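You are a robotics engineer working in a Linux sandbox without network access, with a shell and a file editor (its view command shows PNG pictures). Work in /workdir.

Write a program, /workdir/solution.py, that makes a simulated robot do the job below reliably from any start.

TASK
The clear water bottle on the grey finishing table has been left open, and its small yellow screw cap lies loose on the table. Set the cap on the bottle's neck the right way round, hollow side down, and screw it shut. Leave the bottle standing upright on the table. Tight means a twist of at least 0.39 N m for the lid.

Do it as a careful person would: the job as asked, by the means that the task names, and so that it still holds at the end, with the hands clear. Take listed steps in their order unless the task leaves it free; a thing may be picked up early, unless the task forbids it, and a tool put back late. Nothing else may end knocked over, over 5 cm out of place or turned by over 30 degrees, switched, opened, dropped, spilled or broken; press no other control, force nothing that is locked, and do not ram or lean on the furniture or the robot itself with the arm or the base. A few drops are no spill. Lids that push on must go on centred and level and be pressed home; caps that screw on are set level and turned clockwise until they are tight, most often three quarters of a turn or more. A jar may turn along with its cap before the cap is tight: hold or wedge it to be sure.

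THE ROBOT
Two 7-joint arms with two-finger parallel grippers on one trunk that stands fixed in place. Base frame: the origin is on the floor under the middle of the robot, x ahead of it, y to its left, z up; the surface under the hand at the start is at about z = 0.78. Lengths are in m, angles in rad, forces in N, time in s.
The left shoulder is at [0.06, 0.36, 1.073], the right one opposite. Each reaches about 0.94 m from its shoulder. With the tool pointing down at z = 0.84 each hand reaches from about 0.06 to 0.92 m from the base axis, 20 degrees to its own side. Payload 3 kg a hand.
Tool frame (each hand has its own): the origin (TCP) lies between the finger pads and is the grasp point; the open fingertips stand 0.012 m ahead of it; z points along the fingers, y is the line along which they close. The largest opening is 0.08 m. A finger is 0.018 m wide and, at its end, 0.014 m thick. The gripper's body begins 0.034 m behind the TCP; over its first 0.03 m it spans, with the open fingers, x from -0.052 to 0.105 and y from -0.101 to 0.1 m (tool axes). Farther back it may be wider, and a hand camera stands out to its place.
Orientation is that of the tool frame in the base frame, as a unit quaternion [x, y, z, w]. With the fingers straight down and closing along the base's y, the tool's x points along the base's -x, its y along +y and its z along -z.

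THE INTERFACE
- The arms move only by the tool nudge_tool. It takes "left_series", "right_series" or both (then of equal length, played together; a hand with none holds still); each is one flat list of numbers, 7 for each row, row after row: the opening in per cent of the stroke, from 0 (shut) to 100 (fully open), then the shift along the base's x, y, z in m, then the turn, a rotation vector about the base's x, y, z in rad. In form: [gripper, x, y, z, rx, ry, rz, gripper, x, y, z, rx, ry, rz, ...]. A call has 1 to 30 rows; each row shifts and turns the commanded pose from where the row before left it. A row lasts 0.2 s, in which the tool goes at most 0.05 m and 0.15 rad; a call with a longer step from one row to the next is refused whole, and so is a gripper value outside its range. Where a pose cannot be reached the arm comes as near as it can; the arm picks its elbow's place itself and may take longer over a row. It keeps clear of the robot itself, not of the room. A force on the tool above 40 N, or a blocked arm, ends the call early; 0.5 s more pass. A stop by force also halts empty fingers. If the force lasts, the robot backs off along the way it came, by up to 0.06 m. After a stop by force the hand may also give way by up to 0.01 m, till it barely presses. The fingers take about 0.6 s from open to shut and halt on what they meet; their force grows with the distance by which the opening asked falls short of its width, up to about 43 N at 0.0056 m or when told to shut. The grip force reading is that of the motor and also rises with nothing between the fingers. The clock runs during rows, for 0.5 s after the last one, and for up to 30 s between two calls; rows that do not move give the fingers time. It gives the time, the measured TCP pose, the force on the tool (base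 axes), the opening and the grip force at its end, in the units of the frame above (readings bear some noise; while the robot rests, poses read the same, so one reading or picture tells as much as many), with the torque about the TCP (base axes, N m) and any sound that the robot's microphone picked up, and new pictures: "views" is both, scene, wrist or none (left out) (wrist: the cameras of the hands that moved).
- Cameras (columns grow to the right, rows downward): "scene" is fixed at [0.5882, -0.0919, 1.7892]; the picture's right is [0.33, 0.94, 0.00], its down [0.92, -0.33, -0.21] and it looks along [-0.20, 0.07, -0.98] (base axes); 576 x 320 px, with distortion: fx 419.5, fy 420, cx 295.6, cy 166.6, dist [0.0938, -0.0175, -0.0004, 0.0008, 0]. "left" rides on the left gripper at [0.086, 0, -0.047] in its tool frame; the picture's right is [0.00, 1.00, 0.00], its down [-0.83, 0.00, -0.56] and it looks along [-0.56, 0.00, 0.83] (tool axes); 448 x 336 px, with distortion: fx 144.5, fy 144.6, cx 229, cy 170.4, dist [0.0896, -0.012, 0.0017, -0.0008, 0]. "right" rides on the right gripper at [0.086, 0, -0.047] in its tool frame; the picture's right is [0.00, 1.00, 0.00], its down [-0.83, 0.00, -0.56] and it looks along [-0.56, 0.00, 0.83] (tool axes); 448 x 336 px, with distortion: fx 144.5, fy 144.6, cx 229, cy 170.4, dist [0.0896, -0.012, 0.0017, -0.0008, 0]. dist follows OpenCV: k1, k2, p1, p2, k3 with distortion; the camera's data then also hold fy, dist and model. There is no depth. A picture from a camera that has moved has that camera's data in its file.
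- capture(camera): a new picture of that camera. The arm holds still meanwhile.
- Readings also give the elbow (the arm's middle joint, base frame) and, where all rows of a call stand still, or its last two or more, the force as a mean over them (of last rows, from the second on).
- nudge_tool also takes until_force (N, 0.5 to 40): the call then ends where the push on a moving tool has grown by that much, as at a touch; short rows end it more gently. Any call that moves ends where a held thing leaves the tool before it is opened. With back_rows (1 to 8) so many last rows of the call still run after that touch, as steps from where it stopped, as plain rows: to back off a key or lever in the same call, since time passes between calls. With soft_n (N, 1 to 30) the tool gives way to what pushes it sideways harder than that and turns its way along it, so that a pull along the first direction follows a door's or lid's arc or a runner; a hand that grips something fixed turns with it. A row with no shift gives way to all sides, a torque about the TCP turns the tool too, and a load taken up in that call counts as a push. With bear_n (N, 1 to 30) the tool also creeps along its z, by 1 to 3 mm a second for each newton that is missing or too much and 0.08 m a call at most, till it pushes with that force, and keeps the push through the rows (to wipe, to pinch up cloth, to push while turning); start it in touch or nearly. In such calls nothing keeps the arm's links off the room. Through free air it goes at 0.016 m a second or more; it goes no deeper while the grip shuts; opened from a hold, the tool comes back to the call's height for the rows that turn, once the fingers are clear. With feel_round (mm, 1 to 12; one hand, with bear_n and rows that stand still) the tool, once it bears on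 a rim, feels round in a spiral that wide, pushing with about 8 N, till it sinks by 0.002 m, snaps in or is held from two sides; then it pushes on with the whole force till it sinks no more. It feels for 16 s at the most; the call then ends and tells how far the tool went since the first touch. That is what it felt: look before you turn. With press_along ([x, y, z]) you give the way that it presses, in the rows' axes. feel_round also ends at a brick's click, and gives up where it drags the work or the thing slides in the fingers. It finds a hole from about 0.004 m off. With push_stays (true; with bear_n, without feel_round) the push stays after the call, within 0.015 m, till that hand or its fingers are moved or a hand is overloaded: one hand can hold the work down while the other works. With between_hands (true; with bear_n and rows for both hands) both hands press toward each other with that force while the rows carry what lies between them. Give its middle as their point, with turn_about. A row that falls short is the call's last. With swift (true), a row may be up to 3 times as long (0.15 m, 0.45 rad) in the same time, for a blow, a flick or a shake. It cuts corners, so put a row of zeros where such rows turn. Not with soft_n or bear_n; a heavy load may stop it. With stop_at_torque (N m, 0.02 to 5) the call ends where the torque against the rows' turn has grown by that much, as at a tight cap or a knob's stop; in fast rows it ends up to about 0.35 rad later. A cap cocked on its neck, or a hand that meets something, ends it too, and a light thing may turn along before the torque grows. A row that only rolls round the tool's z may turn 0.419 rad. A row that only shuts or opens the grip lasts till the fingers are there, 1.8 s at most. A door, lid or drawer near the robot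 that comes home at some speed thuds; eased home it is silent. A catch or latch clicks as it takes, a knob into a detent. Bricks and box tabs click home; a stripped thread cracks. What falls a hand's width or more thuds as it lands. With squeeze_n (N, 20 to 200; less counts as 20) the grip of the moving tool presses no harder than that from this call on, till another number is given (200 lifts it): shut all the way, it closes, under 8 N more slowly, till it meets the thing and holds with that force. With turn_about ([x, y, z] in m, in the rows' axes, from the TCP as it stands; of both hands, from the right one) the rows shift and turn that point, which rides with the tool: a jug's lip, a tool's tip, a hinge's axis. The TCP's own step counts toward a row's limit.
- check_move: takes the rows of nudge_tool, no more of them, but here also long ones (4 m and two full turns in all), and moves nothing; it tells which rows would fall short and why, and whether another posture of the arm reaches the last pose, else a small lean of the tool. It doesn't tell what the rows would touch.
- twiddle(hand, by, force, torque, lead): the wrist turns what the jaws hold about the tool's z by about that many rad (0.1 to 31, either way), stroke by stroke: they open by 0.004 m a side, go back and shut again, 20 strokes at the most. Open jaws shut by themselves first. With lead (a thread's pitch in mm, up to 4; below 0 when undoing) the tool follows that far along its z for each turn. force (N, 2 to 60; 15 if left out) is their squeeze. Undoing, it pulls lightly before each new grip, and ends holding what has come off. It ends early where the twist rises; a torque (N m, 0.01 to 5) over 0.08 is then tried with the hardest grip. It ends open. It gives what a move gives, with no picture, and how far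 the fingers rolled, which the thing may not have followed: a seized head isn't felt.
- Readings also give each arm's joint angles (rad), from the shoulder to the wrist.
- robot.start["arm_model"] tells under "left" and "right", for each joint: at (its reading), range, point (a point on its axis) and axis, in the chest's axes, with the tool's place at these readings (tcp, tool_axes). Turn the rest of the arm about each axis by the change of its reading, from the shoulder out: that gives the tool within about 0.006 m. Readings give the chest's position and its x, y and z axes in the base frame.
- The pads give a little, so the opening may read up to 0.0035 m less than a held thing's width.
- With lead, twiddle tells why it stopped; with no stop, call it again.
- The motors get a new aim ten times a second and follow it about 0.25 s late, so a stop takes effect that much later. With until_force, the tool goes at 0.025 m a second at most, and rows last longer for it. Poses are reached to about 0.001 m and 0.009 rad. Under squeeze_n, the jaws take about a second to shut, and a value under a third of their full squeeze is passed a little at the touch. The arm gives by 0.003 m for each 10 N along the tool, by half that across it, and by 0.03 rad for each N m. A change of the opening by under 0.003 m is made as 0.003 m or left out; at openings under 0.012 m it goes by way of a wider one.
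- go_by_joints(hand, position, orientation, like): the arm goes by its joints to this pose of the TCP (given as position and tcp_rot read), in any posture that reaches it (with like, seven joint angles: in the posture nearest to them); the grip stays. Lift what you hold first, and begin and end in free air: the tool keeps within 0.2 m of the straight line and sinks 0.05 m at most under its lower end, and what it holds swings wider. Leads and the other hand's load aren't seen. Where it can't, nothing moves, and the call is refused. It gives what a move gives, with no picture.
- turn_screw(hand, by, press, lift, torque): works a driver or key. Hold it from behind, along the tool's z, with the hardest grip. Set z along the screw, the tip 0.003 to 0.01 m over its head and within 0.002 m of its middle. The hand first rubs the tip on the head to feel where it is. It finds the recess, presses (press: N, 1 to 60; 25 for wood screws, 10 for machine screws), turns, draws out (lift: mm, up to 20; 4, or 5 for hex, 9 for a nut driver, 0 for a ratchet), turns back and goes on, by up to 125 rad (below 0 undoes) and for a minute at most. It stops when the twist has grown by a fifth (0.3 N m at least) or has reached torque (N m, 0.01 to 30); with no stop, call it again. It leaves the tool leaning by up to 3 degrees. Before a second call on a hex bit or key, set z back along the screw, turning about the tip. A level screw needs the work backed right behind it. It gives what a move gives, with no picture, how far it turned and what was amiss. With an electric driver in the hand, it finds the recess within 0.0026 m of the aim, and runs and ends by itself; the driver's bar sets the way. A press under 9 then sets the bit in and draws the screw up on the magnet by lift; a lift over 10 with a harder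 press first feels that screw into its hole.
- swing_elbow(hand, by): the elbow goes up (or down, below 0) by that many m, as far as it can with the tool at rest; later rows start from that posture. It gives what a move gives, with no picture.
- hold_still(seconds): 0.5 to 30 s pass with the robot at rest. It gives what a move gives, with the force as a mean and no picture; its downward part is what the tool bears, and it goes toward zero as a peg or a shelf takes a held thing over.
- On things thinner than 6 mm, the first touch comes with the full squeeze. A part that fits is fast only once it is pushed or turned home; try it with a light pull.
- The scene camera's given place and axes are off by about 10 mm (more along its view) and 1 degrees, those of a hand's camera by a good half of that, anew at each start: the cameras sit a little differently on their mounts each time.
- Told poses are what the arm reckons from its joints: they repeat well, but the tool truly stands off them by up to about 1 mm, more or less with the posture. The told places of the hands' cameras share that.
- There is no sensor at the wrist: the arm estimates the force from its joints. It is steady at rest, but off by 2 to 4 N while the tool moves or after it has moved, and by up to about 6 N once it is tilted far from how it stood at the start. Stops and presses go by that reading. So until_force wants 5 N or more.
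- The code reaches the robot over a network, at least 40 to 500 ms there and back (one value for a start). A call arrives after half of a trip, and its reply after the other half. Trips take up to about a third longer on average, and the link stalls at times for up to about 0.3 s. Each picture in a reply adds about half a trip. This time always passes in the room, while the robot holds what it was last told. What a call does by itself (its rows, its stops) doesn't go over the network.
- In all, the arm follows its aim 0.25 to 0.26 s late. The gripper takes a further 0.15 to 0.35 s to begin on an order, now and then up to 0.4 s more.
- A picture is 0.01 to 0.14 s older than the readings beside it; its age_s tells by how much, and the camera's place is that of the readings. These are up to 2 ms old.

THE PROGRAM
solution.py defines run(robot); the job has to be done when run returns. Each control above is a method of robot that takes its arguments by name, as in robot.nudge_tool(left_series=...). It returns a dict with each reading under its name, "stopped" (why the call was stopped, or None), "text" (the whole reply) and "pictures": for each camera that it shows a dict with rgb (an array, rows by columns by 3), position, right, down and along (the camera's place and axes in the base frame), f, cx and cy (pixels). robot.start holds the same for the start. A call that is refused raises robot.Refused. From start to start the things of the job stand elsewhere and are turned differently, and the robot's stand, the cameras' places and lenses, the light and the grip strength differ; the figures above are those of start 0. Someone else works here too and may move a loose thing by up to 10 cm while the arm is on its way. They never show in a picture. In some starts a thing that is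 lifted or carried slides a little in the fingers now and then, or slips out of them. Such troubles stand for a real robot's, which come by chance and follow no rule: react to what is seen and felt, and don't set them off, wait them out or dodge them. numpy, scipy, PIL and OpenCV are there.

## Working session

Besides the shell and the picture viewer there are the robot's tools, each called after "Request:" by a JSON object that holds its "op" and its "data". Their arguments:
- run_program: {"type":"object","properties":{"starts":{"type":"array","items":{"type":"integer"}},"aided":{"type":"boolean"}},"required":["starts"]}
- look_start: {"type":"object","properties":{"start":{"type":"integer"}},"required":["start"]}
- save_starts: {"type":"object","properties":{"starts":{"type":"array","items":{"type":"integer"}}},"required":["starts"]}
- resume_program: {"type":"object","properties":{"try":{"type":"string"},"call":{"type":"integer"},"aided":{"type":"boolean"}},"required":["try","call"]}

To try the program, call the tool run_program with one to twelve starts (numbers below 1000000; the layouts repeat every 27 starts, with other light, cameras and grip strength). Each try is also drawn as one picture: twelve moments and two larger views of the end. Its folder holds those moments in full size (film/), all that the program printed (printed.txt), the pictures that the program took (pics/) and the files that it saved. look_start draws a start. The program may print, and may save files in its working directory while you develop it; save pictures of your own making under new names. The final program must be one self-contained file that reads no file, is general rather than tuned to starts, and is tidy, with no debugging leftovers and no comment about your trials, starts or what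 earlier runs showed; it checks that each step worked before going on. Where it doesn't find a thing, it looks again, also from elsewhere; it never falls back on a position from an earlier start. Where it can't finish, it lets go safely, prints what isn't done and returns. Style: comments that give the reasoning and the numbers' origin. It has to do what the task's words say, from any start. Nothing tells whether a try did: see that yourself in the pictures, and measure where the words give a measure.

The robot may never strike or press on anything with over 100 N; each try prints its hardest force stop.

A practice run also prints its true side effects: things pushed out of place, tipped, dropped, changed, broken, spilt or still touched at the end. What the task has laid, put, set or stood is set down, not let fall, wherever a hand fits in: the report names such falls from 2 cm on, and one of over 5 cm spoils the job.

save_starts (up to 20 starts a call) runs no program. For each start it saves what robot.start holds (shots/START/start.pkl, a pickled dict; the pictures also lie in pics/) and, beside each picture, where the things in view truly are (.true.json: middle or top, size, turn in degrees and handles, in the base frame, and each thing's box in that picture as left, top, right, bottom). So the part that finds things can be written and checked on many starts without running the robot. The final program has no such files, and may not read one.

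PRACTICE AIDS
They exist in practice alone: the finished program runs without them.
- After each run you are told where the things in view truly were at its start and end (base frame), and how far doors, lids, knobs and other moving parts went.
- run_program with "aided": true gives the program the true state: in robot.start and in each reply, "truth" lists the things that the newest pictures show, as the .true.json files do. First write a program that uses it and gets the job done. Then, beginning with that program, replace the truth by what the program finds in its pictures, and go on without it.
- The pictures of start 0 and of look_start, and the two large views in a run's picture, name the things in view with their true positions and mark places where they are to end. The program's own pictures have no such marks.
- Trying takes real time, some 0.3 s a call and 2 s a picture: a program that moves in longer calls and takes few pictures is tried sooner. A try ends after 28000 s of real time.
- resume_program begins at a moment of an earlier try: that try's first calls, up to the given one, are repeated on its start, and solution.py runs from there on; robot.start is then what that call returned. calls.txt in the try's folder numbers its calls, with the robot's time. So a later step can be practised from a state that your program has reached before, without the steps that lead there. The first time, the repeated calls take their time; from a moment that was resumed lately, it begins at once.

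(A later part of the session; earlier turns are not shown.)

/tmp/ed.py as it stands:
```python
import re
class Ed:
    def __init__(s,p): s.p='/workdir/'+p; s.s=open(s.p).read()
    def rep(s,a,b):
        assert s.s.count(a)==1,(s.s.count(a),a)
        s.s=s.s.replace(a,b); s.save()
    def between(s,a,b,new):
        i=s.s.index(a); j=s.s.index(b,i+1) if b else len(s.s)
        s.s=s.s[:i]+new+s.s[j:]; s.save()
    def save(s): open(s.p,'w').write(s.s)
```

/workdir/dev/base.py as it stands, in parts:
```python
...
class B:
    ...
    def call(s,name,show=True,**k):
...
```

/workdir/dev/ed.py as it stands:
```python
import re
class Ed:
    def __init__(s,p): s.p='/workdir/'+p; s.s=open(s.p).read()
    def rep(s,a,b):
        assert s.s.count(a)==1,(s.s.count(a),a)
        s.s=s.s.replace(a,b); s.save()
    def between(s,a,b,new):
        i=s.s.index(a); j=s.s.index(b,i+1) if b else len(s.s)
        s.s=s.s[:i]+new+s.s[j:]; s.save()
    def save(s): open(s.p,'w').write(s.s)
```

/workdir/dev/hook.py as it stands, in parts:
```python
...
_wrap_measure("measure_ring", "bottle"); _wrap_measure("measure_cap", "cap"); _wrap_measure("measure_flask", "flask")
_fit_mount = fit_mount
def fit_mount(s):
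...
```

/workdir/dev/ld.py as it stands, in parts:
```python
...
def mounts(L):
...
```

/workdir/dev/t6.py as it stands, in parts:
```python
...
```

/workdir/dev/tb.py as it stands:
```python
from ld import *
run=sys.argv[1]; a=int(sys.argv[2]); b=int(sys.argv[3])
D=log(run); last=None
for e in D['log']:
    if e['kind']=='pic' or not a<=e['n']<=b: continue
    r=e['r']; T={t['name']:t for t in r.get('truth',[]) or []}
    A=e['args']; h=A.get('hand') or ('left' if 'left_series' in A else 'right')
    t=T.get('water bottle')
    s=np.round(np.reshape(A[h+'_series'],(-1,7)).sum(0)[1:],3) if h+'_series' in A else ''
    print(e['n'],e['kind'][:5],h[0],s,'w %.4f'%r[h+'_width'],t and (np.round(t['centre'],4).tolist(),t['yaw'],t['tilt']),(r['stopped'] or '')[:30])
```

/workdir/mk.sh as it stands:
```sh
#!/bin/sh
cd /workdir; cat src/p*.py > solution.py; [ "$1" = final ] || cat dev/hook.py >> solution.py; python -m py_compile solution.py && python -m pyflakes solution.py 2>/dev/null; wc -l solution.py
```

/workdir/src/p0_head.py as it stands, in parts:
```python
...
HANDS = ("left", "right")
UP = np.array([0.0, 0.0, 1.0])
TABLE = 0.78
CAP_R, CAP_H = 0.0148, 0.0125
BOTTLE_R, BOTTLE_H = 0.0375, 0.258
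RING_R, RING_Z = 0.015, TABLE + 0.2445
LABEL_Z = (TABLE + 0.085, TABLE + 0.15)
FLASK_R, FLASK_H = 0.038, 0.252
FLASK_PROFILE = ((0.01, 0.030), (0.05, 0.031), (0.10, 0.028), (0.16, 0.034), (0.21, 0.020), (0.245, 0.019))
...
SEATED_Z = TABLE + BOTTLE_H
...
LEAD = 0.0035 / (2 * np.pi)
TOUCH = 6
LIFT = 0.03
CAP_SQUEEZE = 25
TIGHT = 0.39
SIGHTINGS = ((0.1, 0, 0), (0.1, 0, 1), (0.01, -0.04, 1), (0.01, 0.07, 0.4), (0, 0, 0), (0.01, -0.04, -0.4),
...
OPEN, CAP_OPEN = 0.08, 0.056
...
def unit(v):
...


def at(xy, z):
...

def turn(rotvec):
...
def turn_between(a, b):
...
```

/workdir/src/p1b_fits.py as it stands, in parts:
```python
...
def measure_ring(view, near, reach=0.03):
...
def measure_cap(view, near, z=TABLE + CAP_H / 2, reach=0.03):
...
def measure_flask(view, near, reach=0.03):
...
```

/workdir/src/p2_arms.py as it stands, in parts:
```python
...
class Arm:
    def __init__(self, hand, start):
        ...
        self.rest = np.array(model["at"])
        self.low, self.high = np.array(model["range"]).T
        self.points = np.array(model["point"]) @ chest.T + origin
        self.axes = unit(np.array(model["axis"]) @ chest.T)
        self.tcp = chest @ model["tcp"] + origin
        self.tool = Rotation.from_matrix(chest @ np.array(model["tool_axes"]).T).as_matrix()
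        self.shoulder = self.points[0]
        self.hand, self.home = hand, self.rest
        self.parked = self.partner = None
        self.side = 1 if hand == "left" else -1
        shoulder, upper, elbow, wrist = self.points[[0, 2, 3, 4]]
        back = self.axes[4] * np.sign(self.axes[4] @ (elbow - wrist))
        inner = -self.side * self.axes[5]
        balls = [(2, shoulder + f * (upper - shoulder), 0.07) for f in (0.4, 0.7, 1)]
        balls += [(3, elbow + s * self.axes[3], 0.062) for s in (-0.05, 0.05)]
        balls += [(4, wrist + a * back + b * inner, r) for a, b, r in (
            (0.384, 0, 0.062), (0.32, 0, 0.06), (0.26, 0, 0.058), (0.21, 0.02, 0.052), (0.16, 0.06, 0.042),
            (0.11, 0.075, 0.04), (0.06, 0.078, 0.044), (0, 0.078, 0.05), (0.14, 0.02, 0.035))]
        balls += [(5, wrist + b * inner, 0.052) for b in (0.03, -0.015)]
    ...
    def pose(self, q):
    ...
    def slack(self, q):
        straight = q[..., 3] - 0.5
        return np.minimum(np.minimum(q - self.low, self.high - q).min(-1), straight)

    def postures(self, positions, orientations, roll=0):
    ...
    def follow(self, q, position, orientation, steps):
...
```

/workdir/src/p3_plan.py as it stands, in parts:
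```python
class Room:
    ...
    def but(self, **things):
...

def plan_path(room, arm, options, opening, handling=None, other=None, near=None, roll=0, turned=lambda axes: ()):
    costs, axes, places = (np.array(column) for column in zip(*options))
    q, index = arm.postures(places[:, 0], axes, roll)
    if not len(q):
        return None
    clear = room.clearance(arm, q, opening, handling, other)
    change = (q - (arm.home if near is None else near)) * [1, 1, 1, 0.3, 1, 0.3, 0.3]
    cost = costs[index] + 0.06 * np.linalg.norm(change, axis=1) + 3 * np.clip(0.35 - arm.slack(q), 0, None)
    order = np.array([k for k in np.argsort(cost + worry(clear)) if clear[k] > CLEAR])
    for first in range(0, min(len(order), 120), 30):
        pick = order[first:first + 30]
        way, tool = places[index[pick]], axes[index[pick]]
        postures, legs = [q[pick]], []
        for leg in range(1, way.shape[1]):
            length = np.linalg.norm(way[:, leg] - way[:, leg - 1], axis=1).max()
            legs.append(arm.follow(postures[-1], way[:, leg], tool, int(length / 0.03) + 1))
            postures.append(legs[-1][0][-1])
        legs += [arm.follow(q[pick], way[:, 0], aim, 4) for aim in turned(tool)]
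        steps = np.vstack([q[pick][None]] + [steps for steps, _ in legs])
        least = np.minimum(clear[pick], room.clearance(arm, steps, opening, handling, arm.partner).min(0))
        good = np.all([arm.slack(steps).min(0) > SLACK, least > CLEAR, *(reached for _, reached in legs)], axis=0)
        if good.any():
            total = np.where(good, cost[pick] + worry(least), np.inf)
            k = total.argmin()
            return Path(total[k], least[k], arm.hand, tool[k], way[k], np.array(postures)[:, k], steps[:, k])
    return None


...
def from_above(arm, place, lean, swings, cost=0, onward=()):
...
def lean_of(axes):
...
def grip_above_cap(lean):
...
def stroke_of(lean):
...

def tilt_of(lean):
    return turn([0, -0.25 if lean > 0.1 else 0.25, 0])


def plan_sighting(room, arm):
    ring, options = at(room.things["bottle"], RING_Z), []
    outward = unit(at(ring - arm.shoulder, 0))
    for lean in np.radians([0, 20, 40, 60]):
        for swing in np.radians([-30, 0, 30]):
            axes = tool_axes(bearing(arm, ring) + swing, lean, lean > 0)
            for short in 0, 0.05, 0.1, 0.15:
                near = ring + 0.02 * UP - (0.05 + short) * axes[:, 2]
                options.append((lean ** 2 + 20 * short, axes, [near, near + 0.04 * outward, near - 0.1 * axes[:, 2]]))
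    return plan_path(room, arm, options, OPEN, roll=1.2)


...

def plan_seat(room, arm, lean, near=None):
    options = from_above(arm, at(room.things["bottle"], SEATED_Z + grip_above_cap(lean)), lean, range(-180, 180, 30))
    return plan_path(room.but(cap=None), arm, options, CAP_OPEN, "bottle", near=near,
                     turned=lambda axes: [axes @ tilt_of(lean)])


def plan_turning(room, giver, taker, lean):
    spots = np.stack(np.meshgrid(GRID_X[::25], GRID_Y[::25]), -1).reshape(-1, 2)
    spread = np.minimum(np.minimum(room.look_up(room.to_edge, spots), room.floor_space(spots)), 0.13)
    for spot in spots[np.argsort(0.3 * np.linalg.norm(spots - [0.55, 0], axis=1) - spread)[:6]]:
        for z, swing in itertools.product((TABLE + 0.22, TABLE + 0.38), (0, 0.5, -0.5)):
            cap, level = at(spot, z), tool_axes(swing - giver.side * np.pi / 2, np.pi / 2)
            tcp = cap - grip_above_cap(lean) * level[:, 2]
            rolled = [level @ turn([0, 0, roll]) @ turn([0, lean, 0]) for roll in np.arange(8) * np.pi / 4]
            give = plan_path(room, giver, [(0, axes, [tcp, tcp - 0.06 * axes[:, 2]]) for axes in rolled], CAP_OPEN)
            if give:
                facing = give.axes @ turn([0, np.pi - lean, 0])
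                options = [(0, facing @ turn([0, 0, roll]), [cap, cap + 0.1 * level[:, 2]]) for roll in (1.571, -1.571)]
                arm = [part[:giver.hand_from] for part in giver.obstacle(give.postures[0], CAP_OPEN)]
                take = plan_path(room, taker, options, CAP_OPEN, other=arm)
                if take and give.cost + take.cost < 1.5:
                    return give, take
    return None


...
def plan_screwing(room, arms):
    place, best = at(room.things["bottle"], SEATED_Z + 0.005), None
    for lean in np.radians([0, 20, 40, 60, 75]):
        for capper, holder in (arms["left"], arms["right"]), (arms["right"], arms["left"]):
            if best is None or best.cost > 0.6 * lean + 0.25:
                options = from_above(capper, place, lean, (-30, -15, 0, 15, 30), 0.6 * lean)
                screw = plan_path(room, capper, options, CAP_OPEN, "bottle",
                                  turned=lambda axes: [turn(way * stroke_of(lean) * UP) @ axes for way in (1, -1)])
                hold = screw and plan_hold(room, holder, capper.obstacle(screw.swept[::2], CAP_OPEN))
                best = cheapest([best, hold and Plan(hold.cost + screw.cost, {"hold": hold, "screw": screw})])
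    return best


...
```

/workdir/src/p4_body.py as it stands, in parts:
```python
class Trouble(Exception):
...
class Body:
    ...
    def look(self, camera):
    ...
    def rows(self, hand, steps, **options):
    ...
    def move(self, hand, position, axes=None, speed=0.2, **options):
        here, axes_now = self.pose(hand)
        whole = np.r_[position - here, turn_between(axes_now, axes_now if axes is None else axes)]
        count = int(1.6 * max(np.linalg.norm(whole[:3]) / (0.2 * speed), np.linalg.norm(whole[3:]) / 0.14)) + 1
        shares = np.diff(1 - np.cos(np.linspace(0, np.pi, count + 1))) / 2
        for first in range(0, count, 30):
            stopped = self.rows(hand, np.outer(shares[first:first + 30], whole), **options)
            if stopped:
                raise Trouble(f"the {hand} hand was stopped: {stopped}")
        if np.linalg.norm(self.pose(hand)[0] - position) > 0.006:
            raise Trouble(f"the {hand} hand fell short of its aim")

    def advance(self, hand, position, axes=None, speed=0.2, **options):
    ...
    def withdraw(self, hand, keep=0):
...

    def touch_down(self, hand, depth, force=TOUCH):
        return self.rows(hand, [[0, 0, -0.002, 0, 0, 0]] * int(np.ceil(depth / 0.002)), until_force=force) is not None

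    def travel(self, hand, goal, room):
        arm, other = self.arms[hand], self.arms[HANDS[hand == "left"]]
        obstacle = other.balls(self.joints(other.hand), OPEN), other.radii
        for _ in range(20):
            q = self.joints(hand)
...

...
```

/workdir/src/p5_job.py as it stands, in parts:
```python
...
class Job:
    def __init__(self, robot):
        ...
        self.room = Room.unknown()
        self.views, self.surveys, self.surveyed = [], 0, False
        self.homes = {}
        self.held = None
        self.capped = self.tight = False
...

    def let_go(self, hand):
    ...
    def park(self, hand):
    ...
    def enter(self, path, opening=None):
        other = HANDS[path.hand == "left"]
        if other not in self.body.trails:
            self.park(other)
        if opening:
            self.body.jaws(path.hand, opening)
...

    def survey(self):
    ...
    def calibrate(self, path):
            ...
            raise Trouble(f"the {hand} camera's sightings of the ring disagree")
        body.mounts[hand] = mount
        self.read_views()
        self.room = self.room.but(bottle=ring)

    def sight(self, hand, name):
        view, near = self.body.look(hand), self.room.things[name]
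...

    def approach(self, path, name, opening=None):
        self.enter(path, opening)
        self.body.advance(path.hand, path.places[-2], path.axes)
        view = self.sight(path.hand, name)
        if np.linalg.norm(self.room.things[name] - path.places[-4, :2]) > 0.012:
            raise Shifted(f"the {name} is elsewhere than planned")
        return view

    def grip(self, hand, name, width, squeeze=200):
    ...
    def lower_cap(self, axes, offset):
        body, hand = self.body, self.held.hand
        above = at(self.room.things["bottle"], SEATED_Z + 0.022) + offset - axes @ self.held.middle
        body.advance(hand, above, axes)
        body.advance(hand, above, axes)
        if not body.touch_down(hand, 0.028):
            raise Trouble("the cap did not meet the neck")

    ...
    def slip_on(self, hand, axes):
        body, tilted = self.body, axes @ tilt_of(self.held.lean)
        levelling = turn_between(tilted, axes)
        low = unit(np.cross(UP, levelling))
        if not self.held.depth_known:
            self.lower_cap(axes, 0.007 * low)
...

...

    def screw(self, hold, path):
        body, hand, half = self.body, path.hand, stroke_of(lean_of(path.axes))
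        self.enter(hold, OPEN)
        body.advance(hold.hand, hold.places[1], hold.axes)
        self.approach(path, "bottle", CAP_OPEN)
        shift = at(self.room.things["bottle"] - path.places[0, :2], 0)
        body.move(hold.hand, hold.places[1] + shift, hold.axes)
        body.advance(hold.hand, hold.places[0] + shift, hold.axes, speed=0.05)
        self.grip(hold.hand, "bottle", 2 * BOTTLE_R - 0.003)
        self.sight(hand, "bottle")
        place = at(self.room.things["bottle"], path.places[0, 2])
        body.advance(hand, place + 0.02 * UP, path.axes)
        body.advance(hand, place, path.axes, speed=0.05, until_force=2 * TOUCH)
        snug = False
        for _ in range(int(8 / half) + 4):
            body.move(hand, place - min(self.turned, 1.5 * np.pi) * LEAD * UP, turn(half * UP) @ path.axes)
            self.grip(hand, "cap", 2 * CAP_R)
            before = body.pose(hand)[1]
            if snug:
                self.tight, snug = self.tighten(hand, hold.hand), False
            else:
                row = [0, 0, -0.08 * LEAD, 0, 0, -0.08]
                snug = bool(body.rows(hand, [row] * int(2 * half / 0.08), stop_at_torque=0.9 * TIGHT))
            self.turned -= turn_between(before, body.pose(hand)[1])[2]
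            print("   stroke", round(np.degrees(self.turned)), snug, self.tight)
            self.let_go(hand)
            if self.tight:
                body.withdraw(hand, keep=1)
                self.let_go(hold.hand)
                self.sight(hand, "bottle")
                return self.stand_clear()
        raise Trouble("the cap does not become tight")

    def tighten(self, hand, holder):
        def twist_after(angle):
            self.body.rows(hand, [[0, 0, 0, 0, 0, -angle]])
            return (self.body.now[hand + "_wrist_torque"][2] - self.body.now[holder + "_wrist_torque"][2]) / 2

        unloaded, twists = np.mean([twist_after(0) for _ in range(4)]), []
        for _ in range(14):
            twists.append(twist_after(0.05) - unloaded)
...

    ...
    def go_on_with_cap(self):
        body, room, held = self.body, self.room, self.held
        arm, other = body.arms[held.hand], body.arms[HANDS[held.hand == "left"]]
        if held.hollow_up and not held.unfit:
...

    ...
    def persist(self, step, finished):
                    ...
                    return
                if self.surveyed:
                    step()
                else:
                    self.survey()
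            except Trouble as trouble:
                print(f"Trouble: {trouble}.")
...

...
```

```bash
cd /workdir/dev
python - <<'E'
from ed import Ed
e=Ed('src/p2_arms.py')
e.rep("""        self.parked = self.partner = None
""","""        self.parked = self.partner = None
        self.straight = 0.65
""")
e.rep("""        straight = q[..., 3] - 0.5
        return np.minimum(np.minimum(q - self.low, self.high - q).min(-1), straight)
""","""        return np.minimum(np.minimum(q - self.low, self.high - q).min(-1), q[..., 3] - self.straight)
""")
e=Ed('src/p3_plan.py')
e.rep("near=None, roll=0, turned=lambda axes: ()):","near=None, roll=0, also=lambda place, axes: ()):")
e.rep("legs += [arm.follow(q[pick], way[:, 0], aim, 4) for aim in turned(tool)]","legs += [arm.follow(q[pick], *pose, 4) for pose in also(way[:, 0], tool)]")
e.between("def tilt_of(lean):","def plan_sighting","""def tilt_cap(axes, lean):
    tilted = axes @ turn([0, -0.25 if lean > 0.1 else 0.25, 0])
    return tilted, unit(np.cross(UP, turn_between(tilted, axes)))


""")
e.between("def plan_seat(","def plan_turning","""def plan_seat(room, arm, lean, near=None):
    def tilted_poses(place, axes):
        tilted, low = tilt_cap(axes, lean)
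        return (place, tilted), (place + HOVER * UP + 0.008 * low, tilted)

    options = from_above(arm, at(room.things["bottle"], SEATED_Z + grip_above_cap(lean)), lean, range(-180, 180, 30))
    return plan_path(room.but(cap=None), arm, options, CAP_OPEN, "bottle", near=near, also=tilted_poses)


""")
e.rep("""                screw = plan_path(room, capper, options, CAP_OPEN, "bottle",
                                  turned=lambda axes: [turn(way * stroke_of(lean) * UP) @ axes for way in (1, -1)])
""","""                ends = [turn(way * stroke_of(lean) * UP) for way in (1, -1)]
                screw = plan_path(room, capper, options, CAP_OPEN, "bottle",
                                  also=lambda place, axes: [(place, end @ axes) for end in ends])
""")
e=Ed('src/p0_head.py')
e.rep("LIFT = 0.03\n","LIFT = 0.03\nHOVER = 0.022\n")
e.rep("LABEL_Z = (TABLE + 0.085, TABLE + 0.15)\n","")
e=Ed('src/p4_body.py')
e.rep("""            raise Trouble(f"the {hand} hand fell short of its aim")
""","""            self.arms[hand].straight += 0.05
            raise Trouble(f"the {hand} hand fell short of its aim")
""")
e=Ed('src/p5_job.py')
e.rep("SEATED_Z + 0.022)","SEATED_Z + HOVER)")
e.rep("""        if not body.touch_down(hand, 0.028):
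            raise Trouble("the cap did not meet the neck")""","""        if not body.touch_down(hand, HOVER + 0.006):
            raise Trouble("the cap did not meet the neck")""")
e.rep("""        body, tilted = self.body, axes @ tilt_of(self.held.lean)
        levelling = turn_between(tilted, axes)
        low = unit(np.cross(UP, levelling))
""","""        body, (tilted, low) = self.body, tilt_cap(axes, self.held.lean)
        levelling = turn_between(tilted, axes)
""")
E
(python t6.py 0 1 2 3 4 5 6 7 8 9 10 11 12 13 > /tmp/a.txt & python t6.py 14 15 16 17 18 19 20 21 22 23 24 25 26 > /tmp/b.txt; wait); cat /tmp/a.txt /tmp/b.txt | cut -c1-175
```

```text
 0 0.3 pick l 51mm l 0 c0.0 | seat l 114mm l 0 c0.0 | hold r 43mm l-90 c0.2 | screw l 117mm l 0 c0.0 0.4s
 1 1.6 pick l 41mm l25 c0.6 | seat l 49mm l25 c0.0 | hold r 34mm l-90 c0.7 | screw l 47mm l20 c0.3 1.3s
 2 1.4 pick l 45mm l35 c0.7 | seat l 96mm l35 c0.1 | hold r 42mm l-90 c0.3 | screw l 105mm l20 c0.3 1.0s
 3 1.3 pick l 39mm l25 c1.0 | seat l 113mm l25 c0.0 | hold l 42mm l-90 c0.3 | screw r 111mm l 0 c0.0 1.1s
 4 0.5 pick l 49mm l 0 c0.1 | seat l 114mm l 0 c0.1 | hold r 42mm l-90 c0.3 | screw l 117mm l 0 c0.1 0.3s
 5 0.9 pick r 39mm l25 c0.6 | seat r 69mm l25 c0.0 | hold r 43mm l-90 c0.2 | screw l 61mm l 0 c0.0 1.3s
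 6 3.4 pick l 33mm l45 c1.7 | seat l 107mm l45 c0.1 | hold l 38mm l-90 c0.5 | screw r 35mm l60 c1.2 29.5s
 7 4.6 flask l 131mm l 0 c0.0 | pick r 28mm l35 c1.8 | seat r 110mm l35 c0.0 | hold l 43mm l-90 c0.3 | screw r 117mm l 0 c0.0 df0.07 10.9s
 8 3.8 flask l 59mm l20 c0.2 | pick l 40mm l25 c0.6 | seat l 107mm l25 c0.0 | hold l 43mm l-90 c0.2 | screw r 106mm l 0 c0.0 df0.25 72.9s
 9 3.9 flask l 99mm l 0 c0.0 | pick l 31mm l45 c1.9 | seat l 94mm l45 c0.1 | hold l 37mm l-90 c0.5 | screw r 105mm l 0 c0.1 df0.03 10.4s
10 1.4 pick l 38mm l35 c1.0 | seat l 110mm l35 c0.0 | hold l 44mm l-90 c0.3 | screw r 117mm l 0 c0.0 0.9s
11 2.5 bottle r 171mm l20 c0.1 | pick r 50mm l25 c0.4 | seat r 113mm l25 c0.1 | hold l 55mm l-90 c0.4 | screw r 112mm l20 c0.3 db0.04 7.0s
12 3.8 bottle l 120mm l40 c0.3 | pick l 33mm l45 c1.7 | seat l 107mm l45 c0.1 | hold l 53mm l-90 c0.2 | screw r 50mm l20 c0.3 db0.04 10.8s
13 1.8 pick l 52mm l25 c0.4 | seat l 113mm l25 c0.0 | hold l 43mm l-90 c0.2 | screw r 33mm l40 c1.2 1.9s
14 1.3 pick l 39mm l35 c0.9 | seat l 110mm l35 c0.1 | hold l 48mm l-90 c0.2 | screw r 88mm l 0 c0.1 0.6s
15 2.0 pick r 47mm l 0 c0.1 | seat r 76mm l 0 c0.1 | hold r 30mm l-90 c1.0 | screw l 47mm l60 c0.9 4.8s
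16 4.0 flask l 143mm l 0 c0.0 | pick l 40mm l35 c1.3 | seat l 95mm l35 c0.0 | hold r 43mm l-90 c0.2 | screw l 117mm l 0 c0.0 df0.11 65.8s
17 4.6 bottle r 47mm l20 c0.1 | pick l 45mm l35 c0.7 | seat l 42mm l35 c0.3 | hold r 37mm l-90 c0.5 | screw l 41mm l20 c0.5 db0.11 19.5s
18 1.0 pick r 44mm l25 c0.5 | seat r 113mm l25 c0.0 | hold r 51mm l-90 c0.2 | screw l 112mm l20 c0.3 0.9s
19 0.3 pick l 50mm l 0 c0.0 | seat l 114mm l 0 c0.1 | hold l 47mm l-90 c0.1 | screw r 117mm l 0 c0.0 0.5s
20 2.2 bottle l 54mm l 0 c0.1 | pick l 40mm l25 c0.7 | seat l 64mm l25 c0.0 | hold r 46mm l-90 c0.1 | screw l 50mm l 0 c0.1 db0.04 19.2s
21 0.7 pick r 41mm l15 c0.3 | seat r 115mm l15 c0.1 | hold l 48mm l-90 c0.2 | screw r 117mm l 0 c0.1 0.6s
22 2.5 pick l 33mm l45 c1.7 | seat l 52mm l45 c0.0 | hold r 44mm l-90 c0.2 | screw l 60mm l40 c0.5 1.7s
23 1.0 pick r 46mm l 0 c0.1 | seat r 114mm l 0 c0.1 | hold r 43mm l-90 c0.3 | screw l 99mm l40 c0.5 0.6s
24 3.7 flask l 101mm l 0 c0.0 | pick l 42mm l25 c0.5 | seat l 81mm l25 c0.0 | hold r 42mm l-90 c0.2 | screw l 64mm l20 c0.3 df0.21 65.4s
25 1.2 pick l 45mm l35 c0.7 | seat l 93mm l35 c0.1 | hold r 49mm l-90 c0.1 | screw l 80mm l20 c0.3 1.1s
26 0.5 pick r 46mm l 0 c0.2 | seat r 114mm l 0 c0.1 | hold l 43mm l-90 c0.2 | screw r 117mm l 0 c0.0 0.3s
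```

```bash
cd /workdir/dev && python - <<'E'
from ed import Ed
e=Ed('src/p2_arms.py')
e.rep("self.straight = 0.65","self.reserve = 0.0")
e.rep("q[..., 3] - self.straight)","q[..., 3] - 0.55) - self.reserve")
e=Ed('src/p4_body.py')
e.rep("self.arms[hand].straight += 0.05","self.arms[hand].reserve += 0.07")
e=Ed('src/p5_job.py')
e.rep("""        self.views, self.surveys, self.surveyed = [], 0, False
        self.homes = {}
""","""        self.views, self.surveys = [], 0
        self.surveyed = self.just_surveyed = False
        self.rings = {}
        self.homes = {}
""")
e.rep("""        body.mounts[hand] = mount
""","""        body.mounts[hand], self.rings[hand] = mount, ring
""")
e.between("    def sight(self","    def approach","""    def locate(self, view, name):
        near = self.room.things[name]
        for reach in 0.03, 0.13:
            if name == "flask":
                found = measure_flask(view, near, reach)
            elif name == "cap":
                found = measure_cap(view, near, self.room.under_cap + CAP_H / 2, reach)
            else:
                found = measure_cap(view, near, SEATED_Z, reach) if self.capped else measure_ring(view, near, reach)
            if found is not None:
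                return found
        return None

    def sight(self, hand, name):
        view = self.body.look(hand)
        found = self.locate(view, name)
        if found is None:
            raise Trouble(f"the {name} is not where it was")
        self.room = self.room.but(**{name: found})
        return view

    def glance(self, hand):
        if not self.just_surveyed:
            view = self.body.look(hand)
            for name in "bottle", "flask":
                found = self.locate(view, name) if name in self.room.things else None
                if found is not None and np.linalg.norm(found - self.room.things[name]) > 0.025:
                    raise Trouble(f"the {name} seems to have been moved")

""")
e.rep("""        self.enter(path, opening)
        self.body.advance(path.hand, path.places[-2], path.axes)
""","""        self.enter(path, opening)
        if name == "cap":
            self.glance(path.hand)
        self.body.advance(path.hand, path.places[-2], path.axes)
""")
e.between("    def screw(self","    def tighten","""    def screw(self, hold, path):
        body, hand = self.body, path.hand
        self.enter(hold, OPEN)
        self.glance(hold.hand)
        body.advance(hold.hand, hold.places[1], hold.axes)
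        self.approach(path, "bottle", CAP_OPEN)
        shift = at(self.room.things["bottle"] - path.places[0, :2], 0)
        if len(self.rings) == 2 and np.linalg.norm(self.rings[hold.hand] - self.rings[hand]) < 0.003:
            shift[:2] += self.rings[hold.hand] - self.rings[hand]
        body.move(hold.hand, hold.places[1] + shift, hold.axes)
        body.advance(hold.hand, hold.places[0] + shift, hold.axes, speed=0.05)
        self.grip(hold.hand, "bottle", 2 * BOTTLE_R - 0.003)
        self.sight(hand, "bottle")
        place = at(self.room.things["bottle"], path.places[0, 2])
        self.turn_cap(hand, place, path.axes)
        body.withdraw(hand, keep=1)
        self.let_go(hold.hand)
        self.sight(hand, "bottle")
        across = hold.axes[:, 1]
        body.sidestep(hold.hand, across * (across[:2] @ (self.room.things["bottle"] - place[:2])) / 2)

    def turn_cap(self, hand, place, axes):
        body, half, snug = self.body, stroke_of(lean_of(axes)), False
        body.advance(hand, place + 0.02 * UP, axes)
        body.advance(hand, place, axes, speed=0.05, until_force=2 * TOUCH)
        for _ in range(int(8 / half) + 4):
            body.move(hand, place - min(self.turned, 1.5 * np.pi) * LEAD * UP, turn(half * UP) @ axes)
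            self.grip(hand, "cap", 2 * CAP_R)
            before = body.pose(hand)[1]
            if snug:
                self.tight, snug = self.tighten(hand), False
            else:
                row = [0, 0, -0.08 * LEAD, 0, 0, -0.08]
                snug = bool(body.rows(hand, [row] * int(2 * half / 0.08), stop_at_torque=0.9 * TIGHT))
            self.turned -= turn_between(before, body.pose(hand)[1])[2]
            print("   stroke", round(np.degrees(self.turned)), snug, self.tight)
            self.let_go(hand)
            if self.tight:
                return
        raise Trouble("the cap does not become tight")

""")
e.rep("""    def tighten(self, hand, holder):
        def twist_after(angle):
            self.body.rows(hand, [[0, 0, 0, 0, 0, -angle]])
            return (self.body.now[hand + "_wrist_torque"][2] - self.body.now[holder + "_wrist_torque"][2]) / 2
""","""    def tighten(self, hand):
        def twist_after(angle):
            self.body.rows(hand, [[0, 0, 0, 0, 0, -angle]])
            return (self.body.now[hand + "_wrist_torque"][2] - self.body.now[OTHER[hand] + "_wrist_torque"][2]) / 2
""")
e.rep("""                if self.surveyed:
                    step()
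                else:
                    self.survey()
""","""                self.just_surveyed = not self.surveyed
                if self.just_surveyed:
                    self.survey()
                if not finished():
                    step()
""")
e.rep("""        other = HANDS[path.hand == "left"]
        if other not in self.body.trails:
            self.park(other)
""","""        if OTHER[path.hand] not in self.body.trails:
            self.park(OTHER[path.hand])
""")
e.rep('body.arms[HANDS[held.hand == "left"]]','body.arms[OTHER[held.hand]]')
e=Ed('src/p4_body.py')
e.rep('self.arms[HANDS[hand == "left"]]','self.arms[OTHER[hand]]')
e.rep("""    def touch_down(self""","""    def sidestep(self, hand, shift):
        self.trails[hand] = [(position + shift, axes) for position, axes in self.trails[hand]]
        self.move(hand, self.pose(hand)[0] + shift)

    def touch_down(self""")
e=Ed('src/p0_head.py')
e.rep('UP = np','OTHER = {"left": "right", "right": "left"}\nUP = np')
E
python tb.py 017_start91 0 400 | awk '/w 0.07[0-2]|w 0.0800/' | tail -32 | cut -c1-150 | head -20; grep -n "measure_cap\|screw" ../runs/017_start91/printed.txt
```

```text
9 go_by r  w 0.0800 ([0.673, -0.13, 0.909], -120.0, 0) 
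10 go_by r  w 0.0800 ([0.673, -0.13, 0.909], -120.0, 0) 
12 go_by r  w 0.0800 ([0.673, -0.13, 0.909], -120.0, 0) 
13 go_by r  w 0.0800 ([0.673, -0.13, 0.909], -120.0, 0) 
14 nudge l [0. 0. 0. 0. 0. 0.] w 0.0800 ([0.673, -0.13, 0.909], -120.0, 0) 
15 go_by l  w 0.0800 ([0.673, -0.13, 0.909], -120.0, 0) 
16 go_by l  w 0.0800 ([0.673, -0.13, 0.909], -120.0, 0) 
17 go_by l  w 0.0800 ([0.673, -0.13, 0.909], -120.0, 0) 
18 go_by l  w 0.0800 ([0.673, -0.13, 0.909], -120.0, 0) 
19 nudge l [ 0.     0.     0.001 -0.002 -0.     0.008] w 0.0800 ([0.673, -0.13, 0.909], -120.0, 0) 
21 nudge l [ 0.    -0.    -0.001  0.338 -0.052 -0.943] w 0.0800 ([0.673, -0.13, 0.909], -120.0, 0) 
23 nudge l [ 0.045 -0.041 -0.077  0.007 -0.004 -0.007] w 0.0800 ([0.673, -0.13, 0.909], -120.0, 0) 
25 nudge l [-0.071  0.073 -0.029 -0.206  0.032  0.565] w 0.0800 ([0.673, -0.13, 0.909], -120.0, 0) 
27 nudge l [ 0.06  -0.037  0.012 -0.136  0.024  0.375] w 0.0800 ([0.673, -0.13, 0.909], -120.0, 0) 
29 nudge l [ 0.033  0.011  0.022 -0.137  0.018  0.376] w 0.0800 ([0.673, -0.13, 0.909], -120.0, 0) 
31 nudge l [-0.075 -0.055 -0.024 -0.202  0.032  0.566] w 0.0800 ([0.673, -0.13, 0.909], -120.0, 0) 
33 nudge l [ 0.008  0.049  0.096  0.001  0.001 -0.004] w 0.0800 ([0.673, -0.13, 0.909], -120.0, 0) 
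35 go_by l  w 0.0800 ([0.673, -0.13, 0.909], -120.0, 0) 
36 go_by l  w 0.0800 ([0.673, -0.13, 0.909], -120.0, 0) 
37 nudge r [0. 0. 0. 0. 0. 0.] w 0.0800 ([0.673, -0.13, 0.909], -120.0, 0) 
8:   measure_cap #64 [0.7901 0.1285] err [ 0.1 -0.5]mm (0.3, 1.0)
34:   measure_cap #132 [0.7904 0.165 ] err [-0.6 -1. ]mm (-0.0, 0.92)
46:   measure_cap #170 [ 0.6722 -0.1297] err [0.2 0.3]mm (0.4, 1.0)
47:> [171 t=257] screw left 42mm lean -90 right 117mm lean 0
48:   measure_cap #182 [ 0.6719 -0.1301] err [-0.1 -0.1]mm (0.1, 1.0)
49:   measure_cap #186 [ 0.6724 -0.1287] err [-0.6  0.3]mm (0.1, 1.0)
57:   measure_cap #237 [ 0.6681 -0.1334] err [-1.9  0.6]mm (-0.2, 1.0)
58:Done: the bottle is screwed shut.
```

```bash
cd /workdir/dev && python - <<'E'
from ed import Ed
e=Ed('src/p5_job.py')
e.rep("""        self.let_go(hold.hand)
        self.sight(hand, "bottle")
        across = hold.axes[:, 1]
        body.sidestep(hold.hand, across * (across[:2] @ (self.room.things["bottle"] - place[:2])) / 2)
""","""        self.let_go(hold.hand)
        body.call("hold_still", seconds=2)
        self.sight(hand, "bottle")
        sprung = hold.axes[:2, 1] @ (self.room.things["bottle"] - place[:2])
        body.sidestep(hold.hand, np.clip(sprung / 2, -0.002, 0.002) * hold.axes[:, 1])
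""")
e=Ed('dev/hook.py')
e.rep("_fit_mount = fit_mount","""_glance = Job.glance
def _gl(self, hand):
    print("   glance", {k: np.round(v, 3) for k, v in self.room.things.items()} if not self.just_surveyed else "-"); return _glance(self, hand)
Job.glance = _gl
_fit_mount = fit_mount""")
E
cd .. && ./mk.sh && cd dev && (python t18.py base 0 > /tmp/a.txt & python t18.py base 1 > /tmp/b.txt; wait); cat /tmp/a.txt /tmp/b.txt | sort -n | cut -c1-150
```

```text
1413 solution.py
0 0.3 [] 0s []
1 1.6 [] 1s []
2 1.1 [] 1s []
3 1.3 [] 1s []
4 0.5 [] 0s []
5 0.9 [] 2s []
6 3.4 [] 33s []
7 4.5 ['flask'] 13s []
8 3.8 ['flask'] 85s []
9 3.8 [] 12s []
10 1.4 [] 1s []
11 2.0 [] 1s []
12 3.8 ['bottle'] 10s []
13 1.8 [] 2s ['screw<:17mm/4']
14 1.3 [] 1s []
15 1.9 [] 1s []
16 3.8 ['flask'] 64s []
17 4.6 ['bottle'] 29s []
18 1.0 [] 1s []
19 0.3 [] 1s []
20 2.2 ['bottle'] 20s []
21 0.7 [] 1s []
22 2.5 [] 2s []
23 1.0 [] 1s []
24 3.7 ['flask'] 73s []
25 1.2 [] 1s []
26 0.5 [] 0s []
```

```bash
cd /workdir/dev && export OMP_NUM_THREADS=1 OPENBLAS_NUM_THREADS=1 && (nohup sh -c 'for s in 1 2; do for p in 0 1; do nice python t18.py cap $p $s; done; done' > /tmp/cap.txt 2>&1 &) ; sleep 1; echo started
```

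```text
started
```

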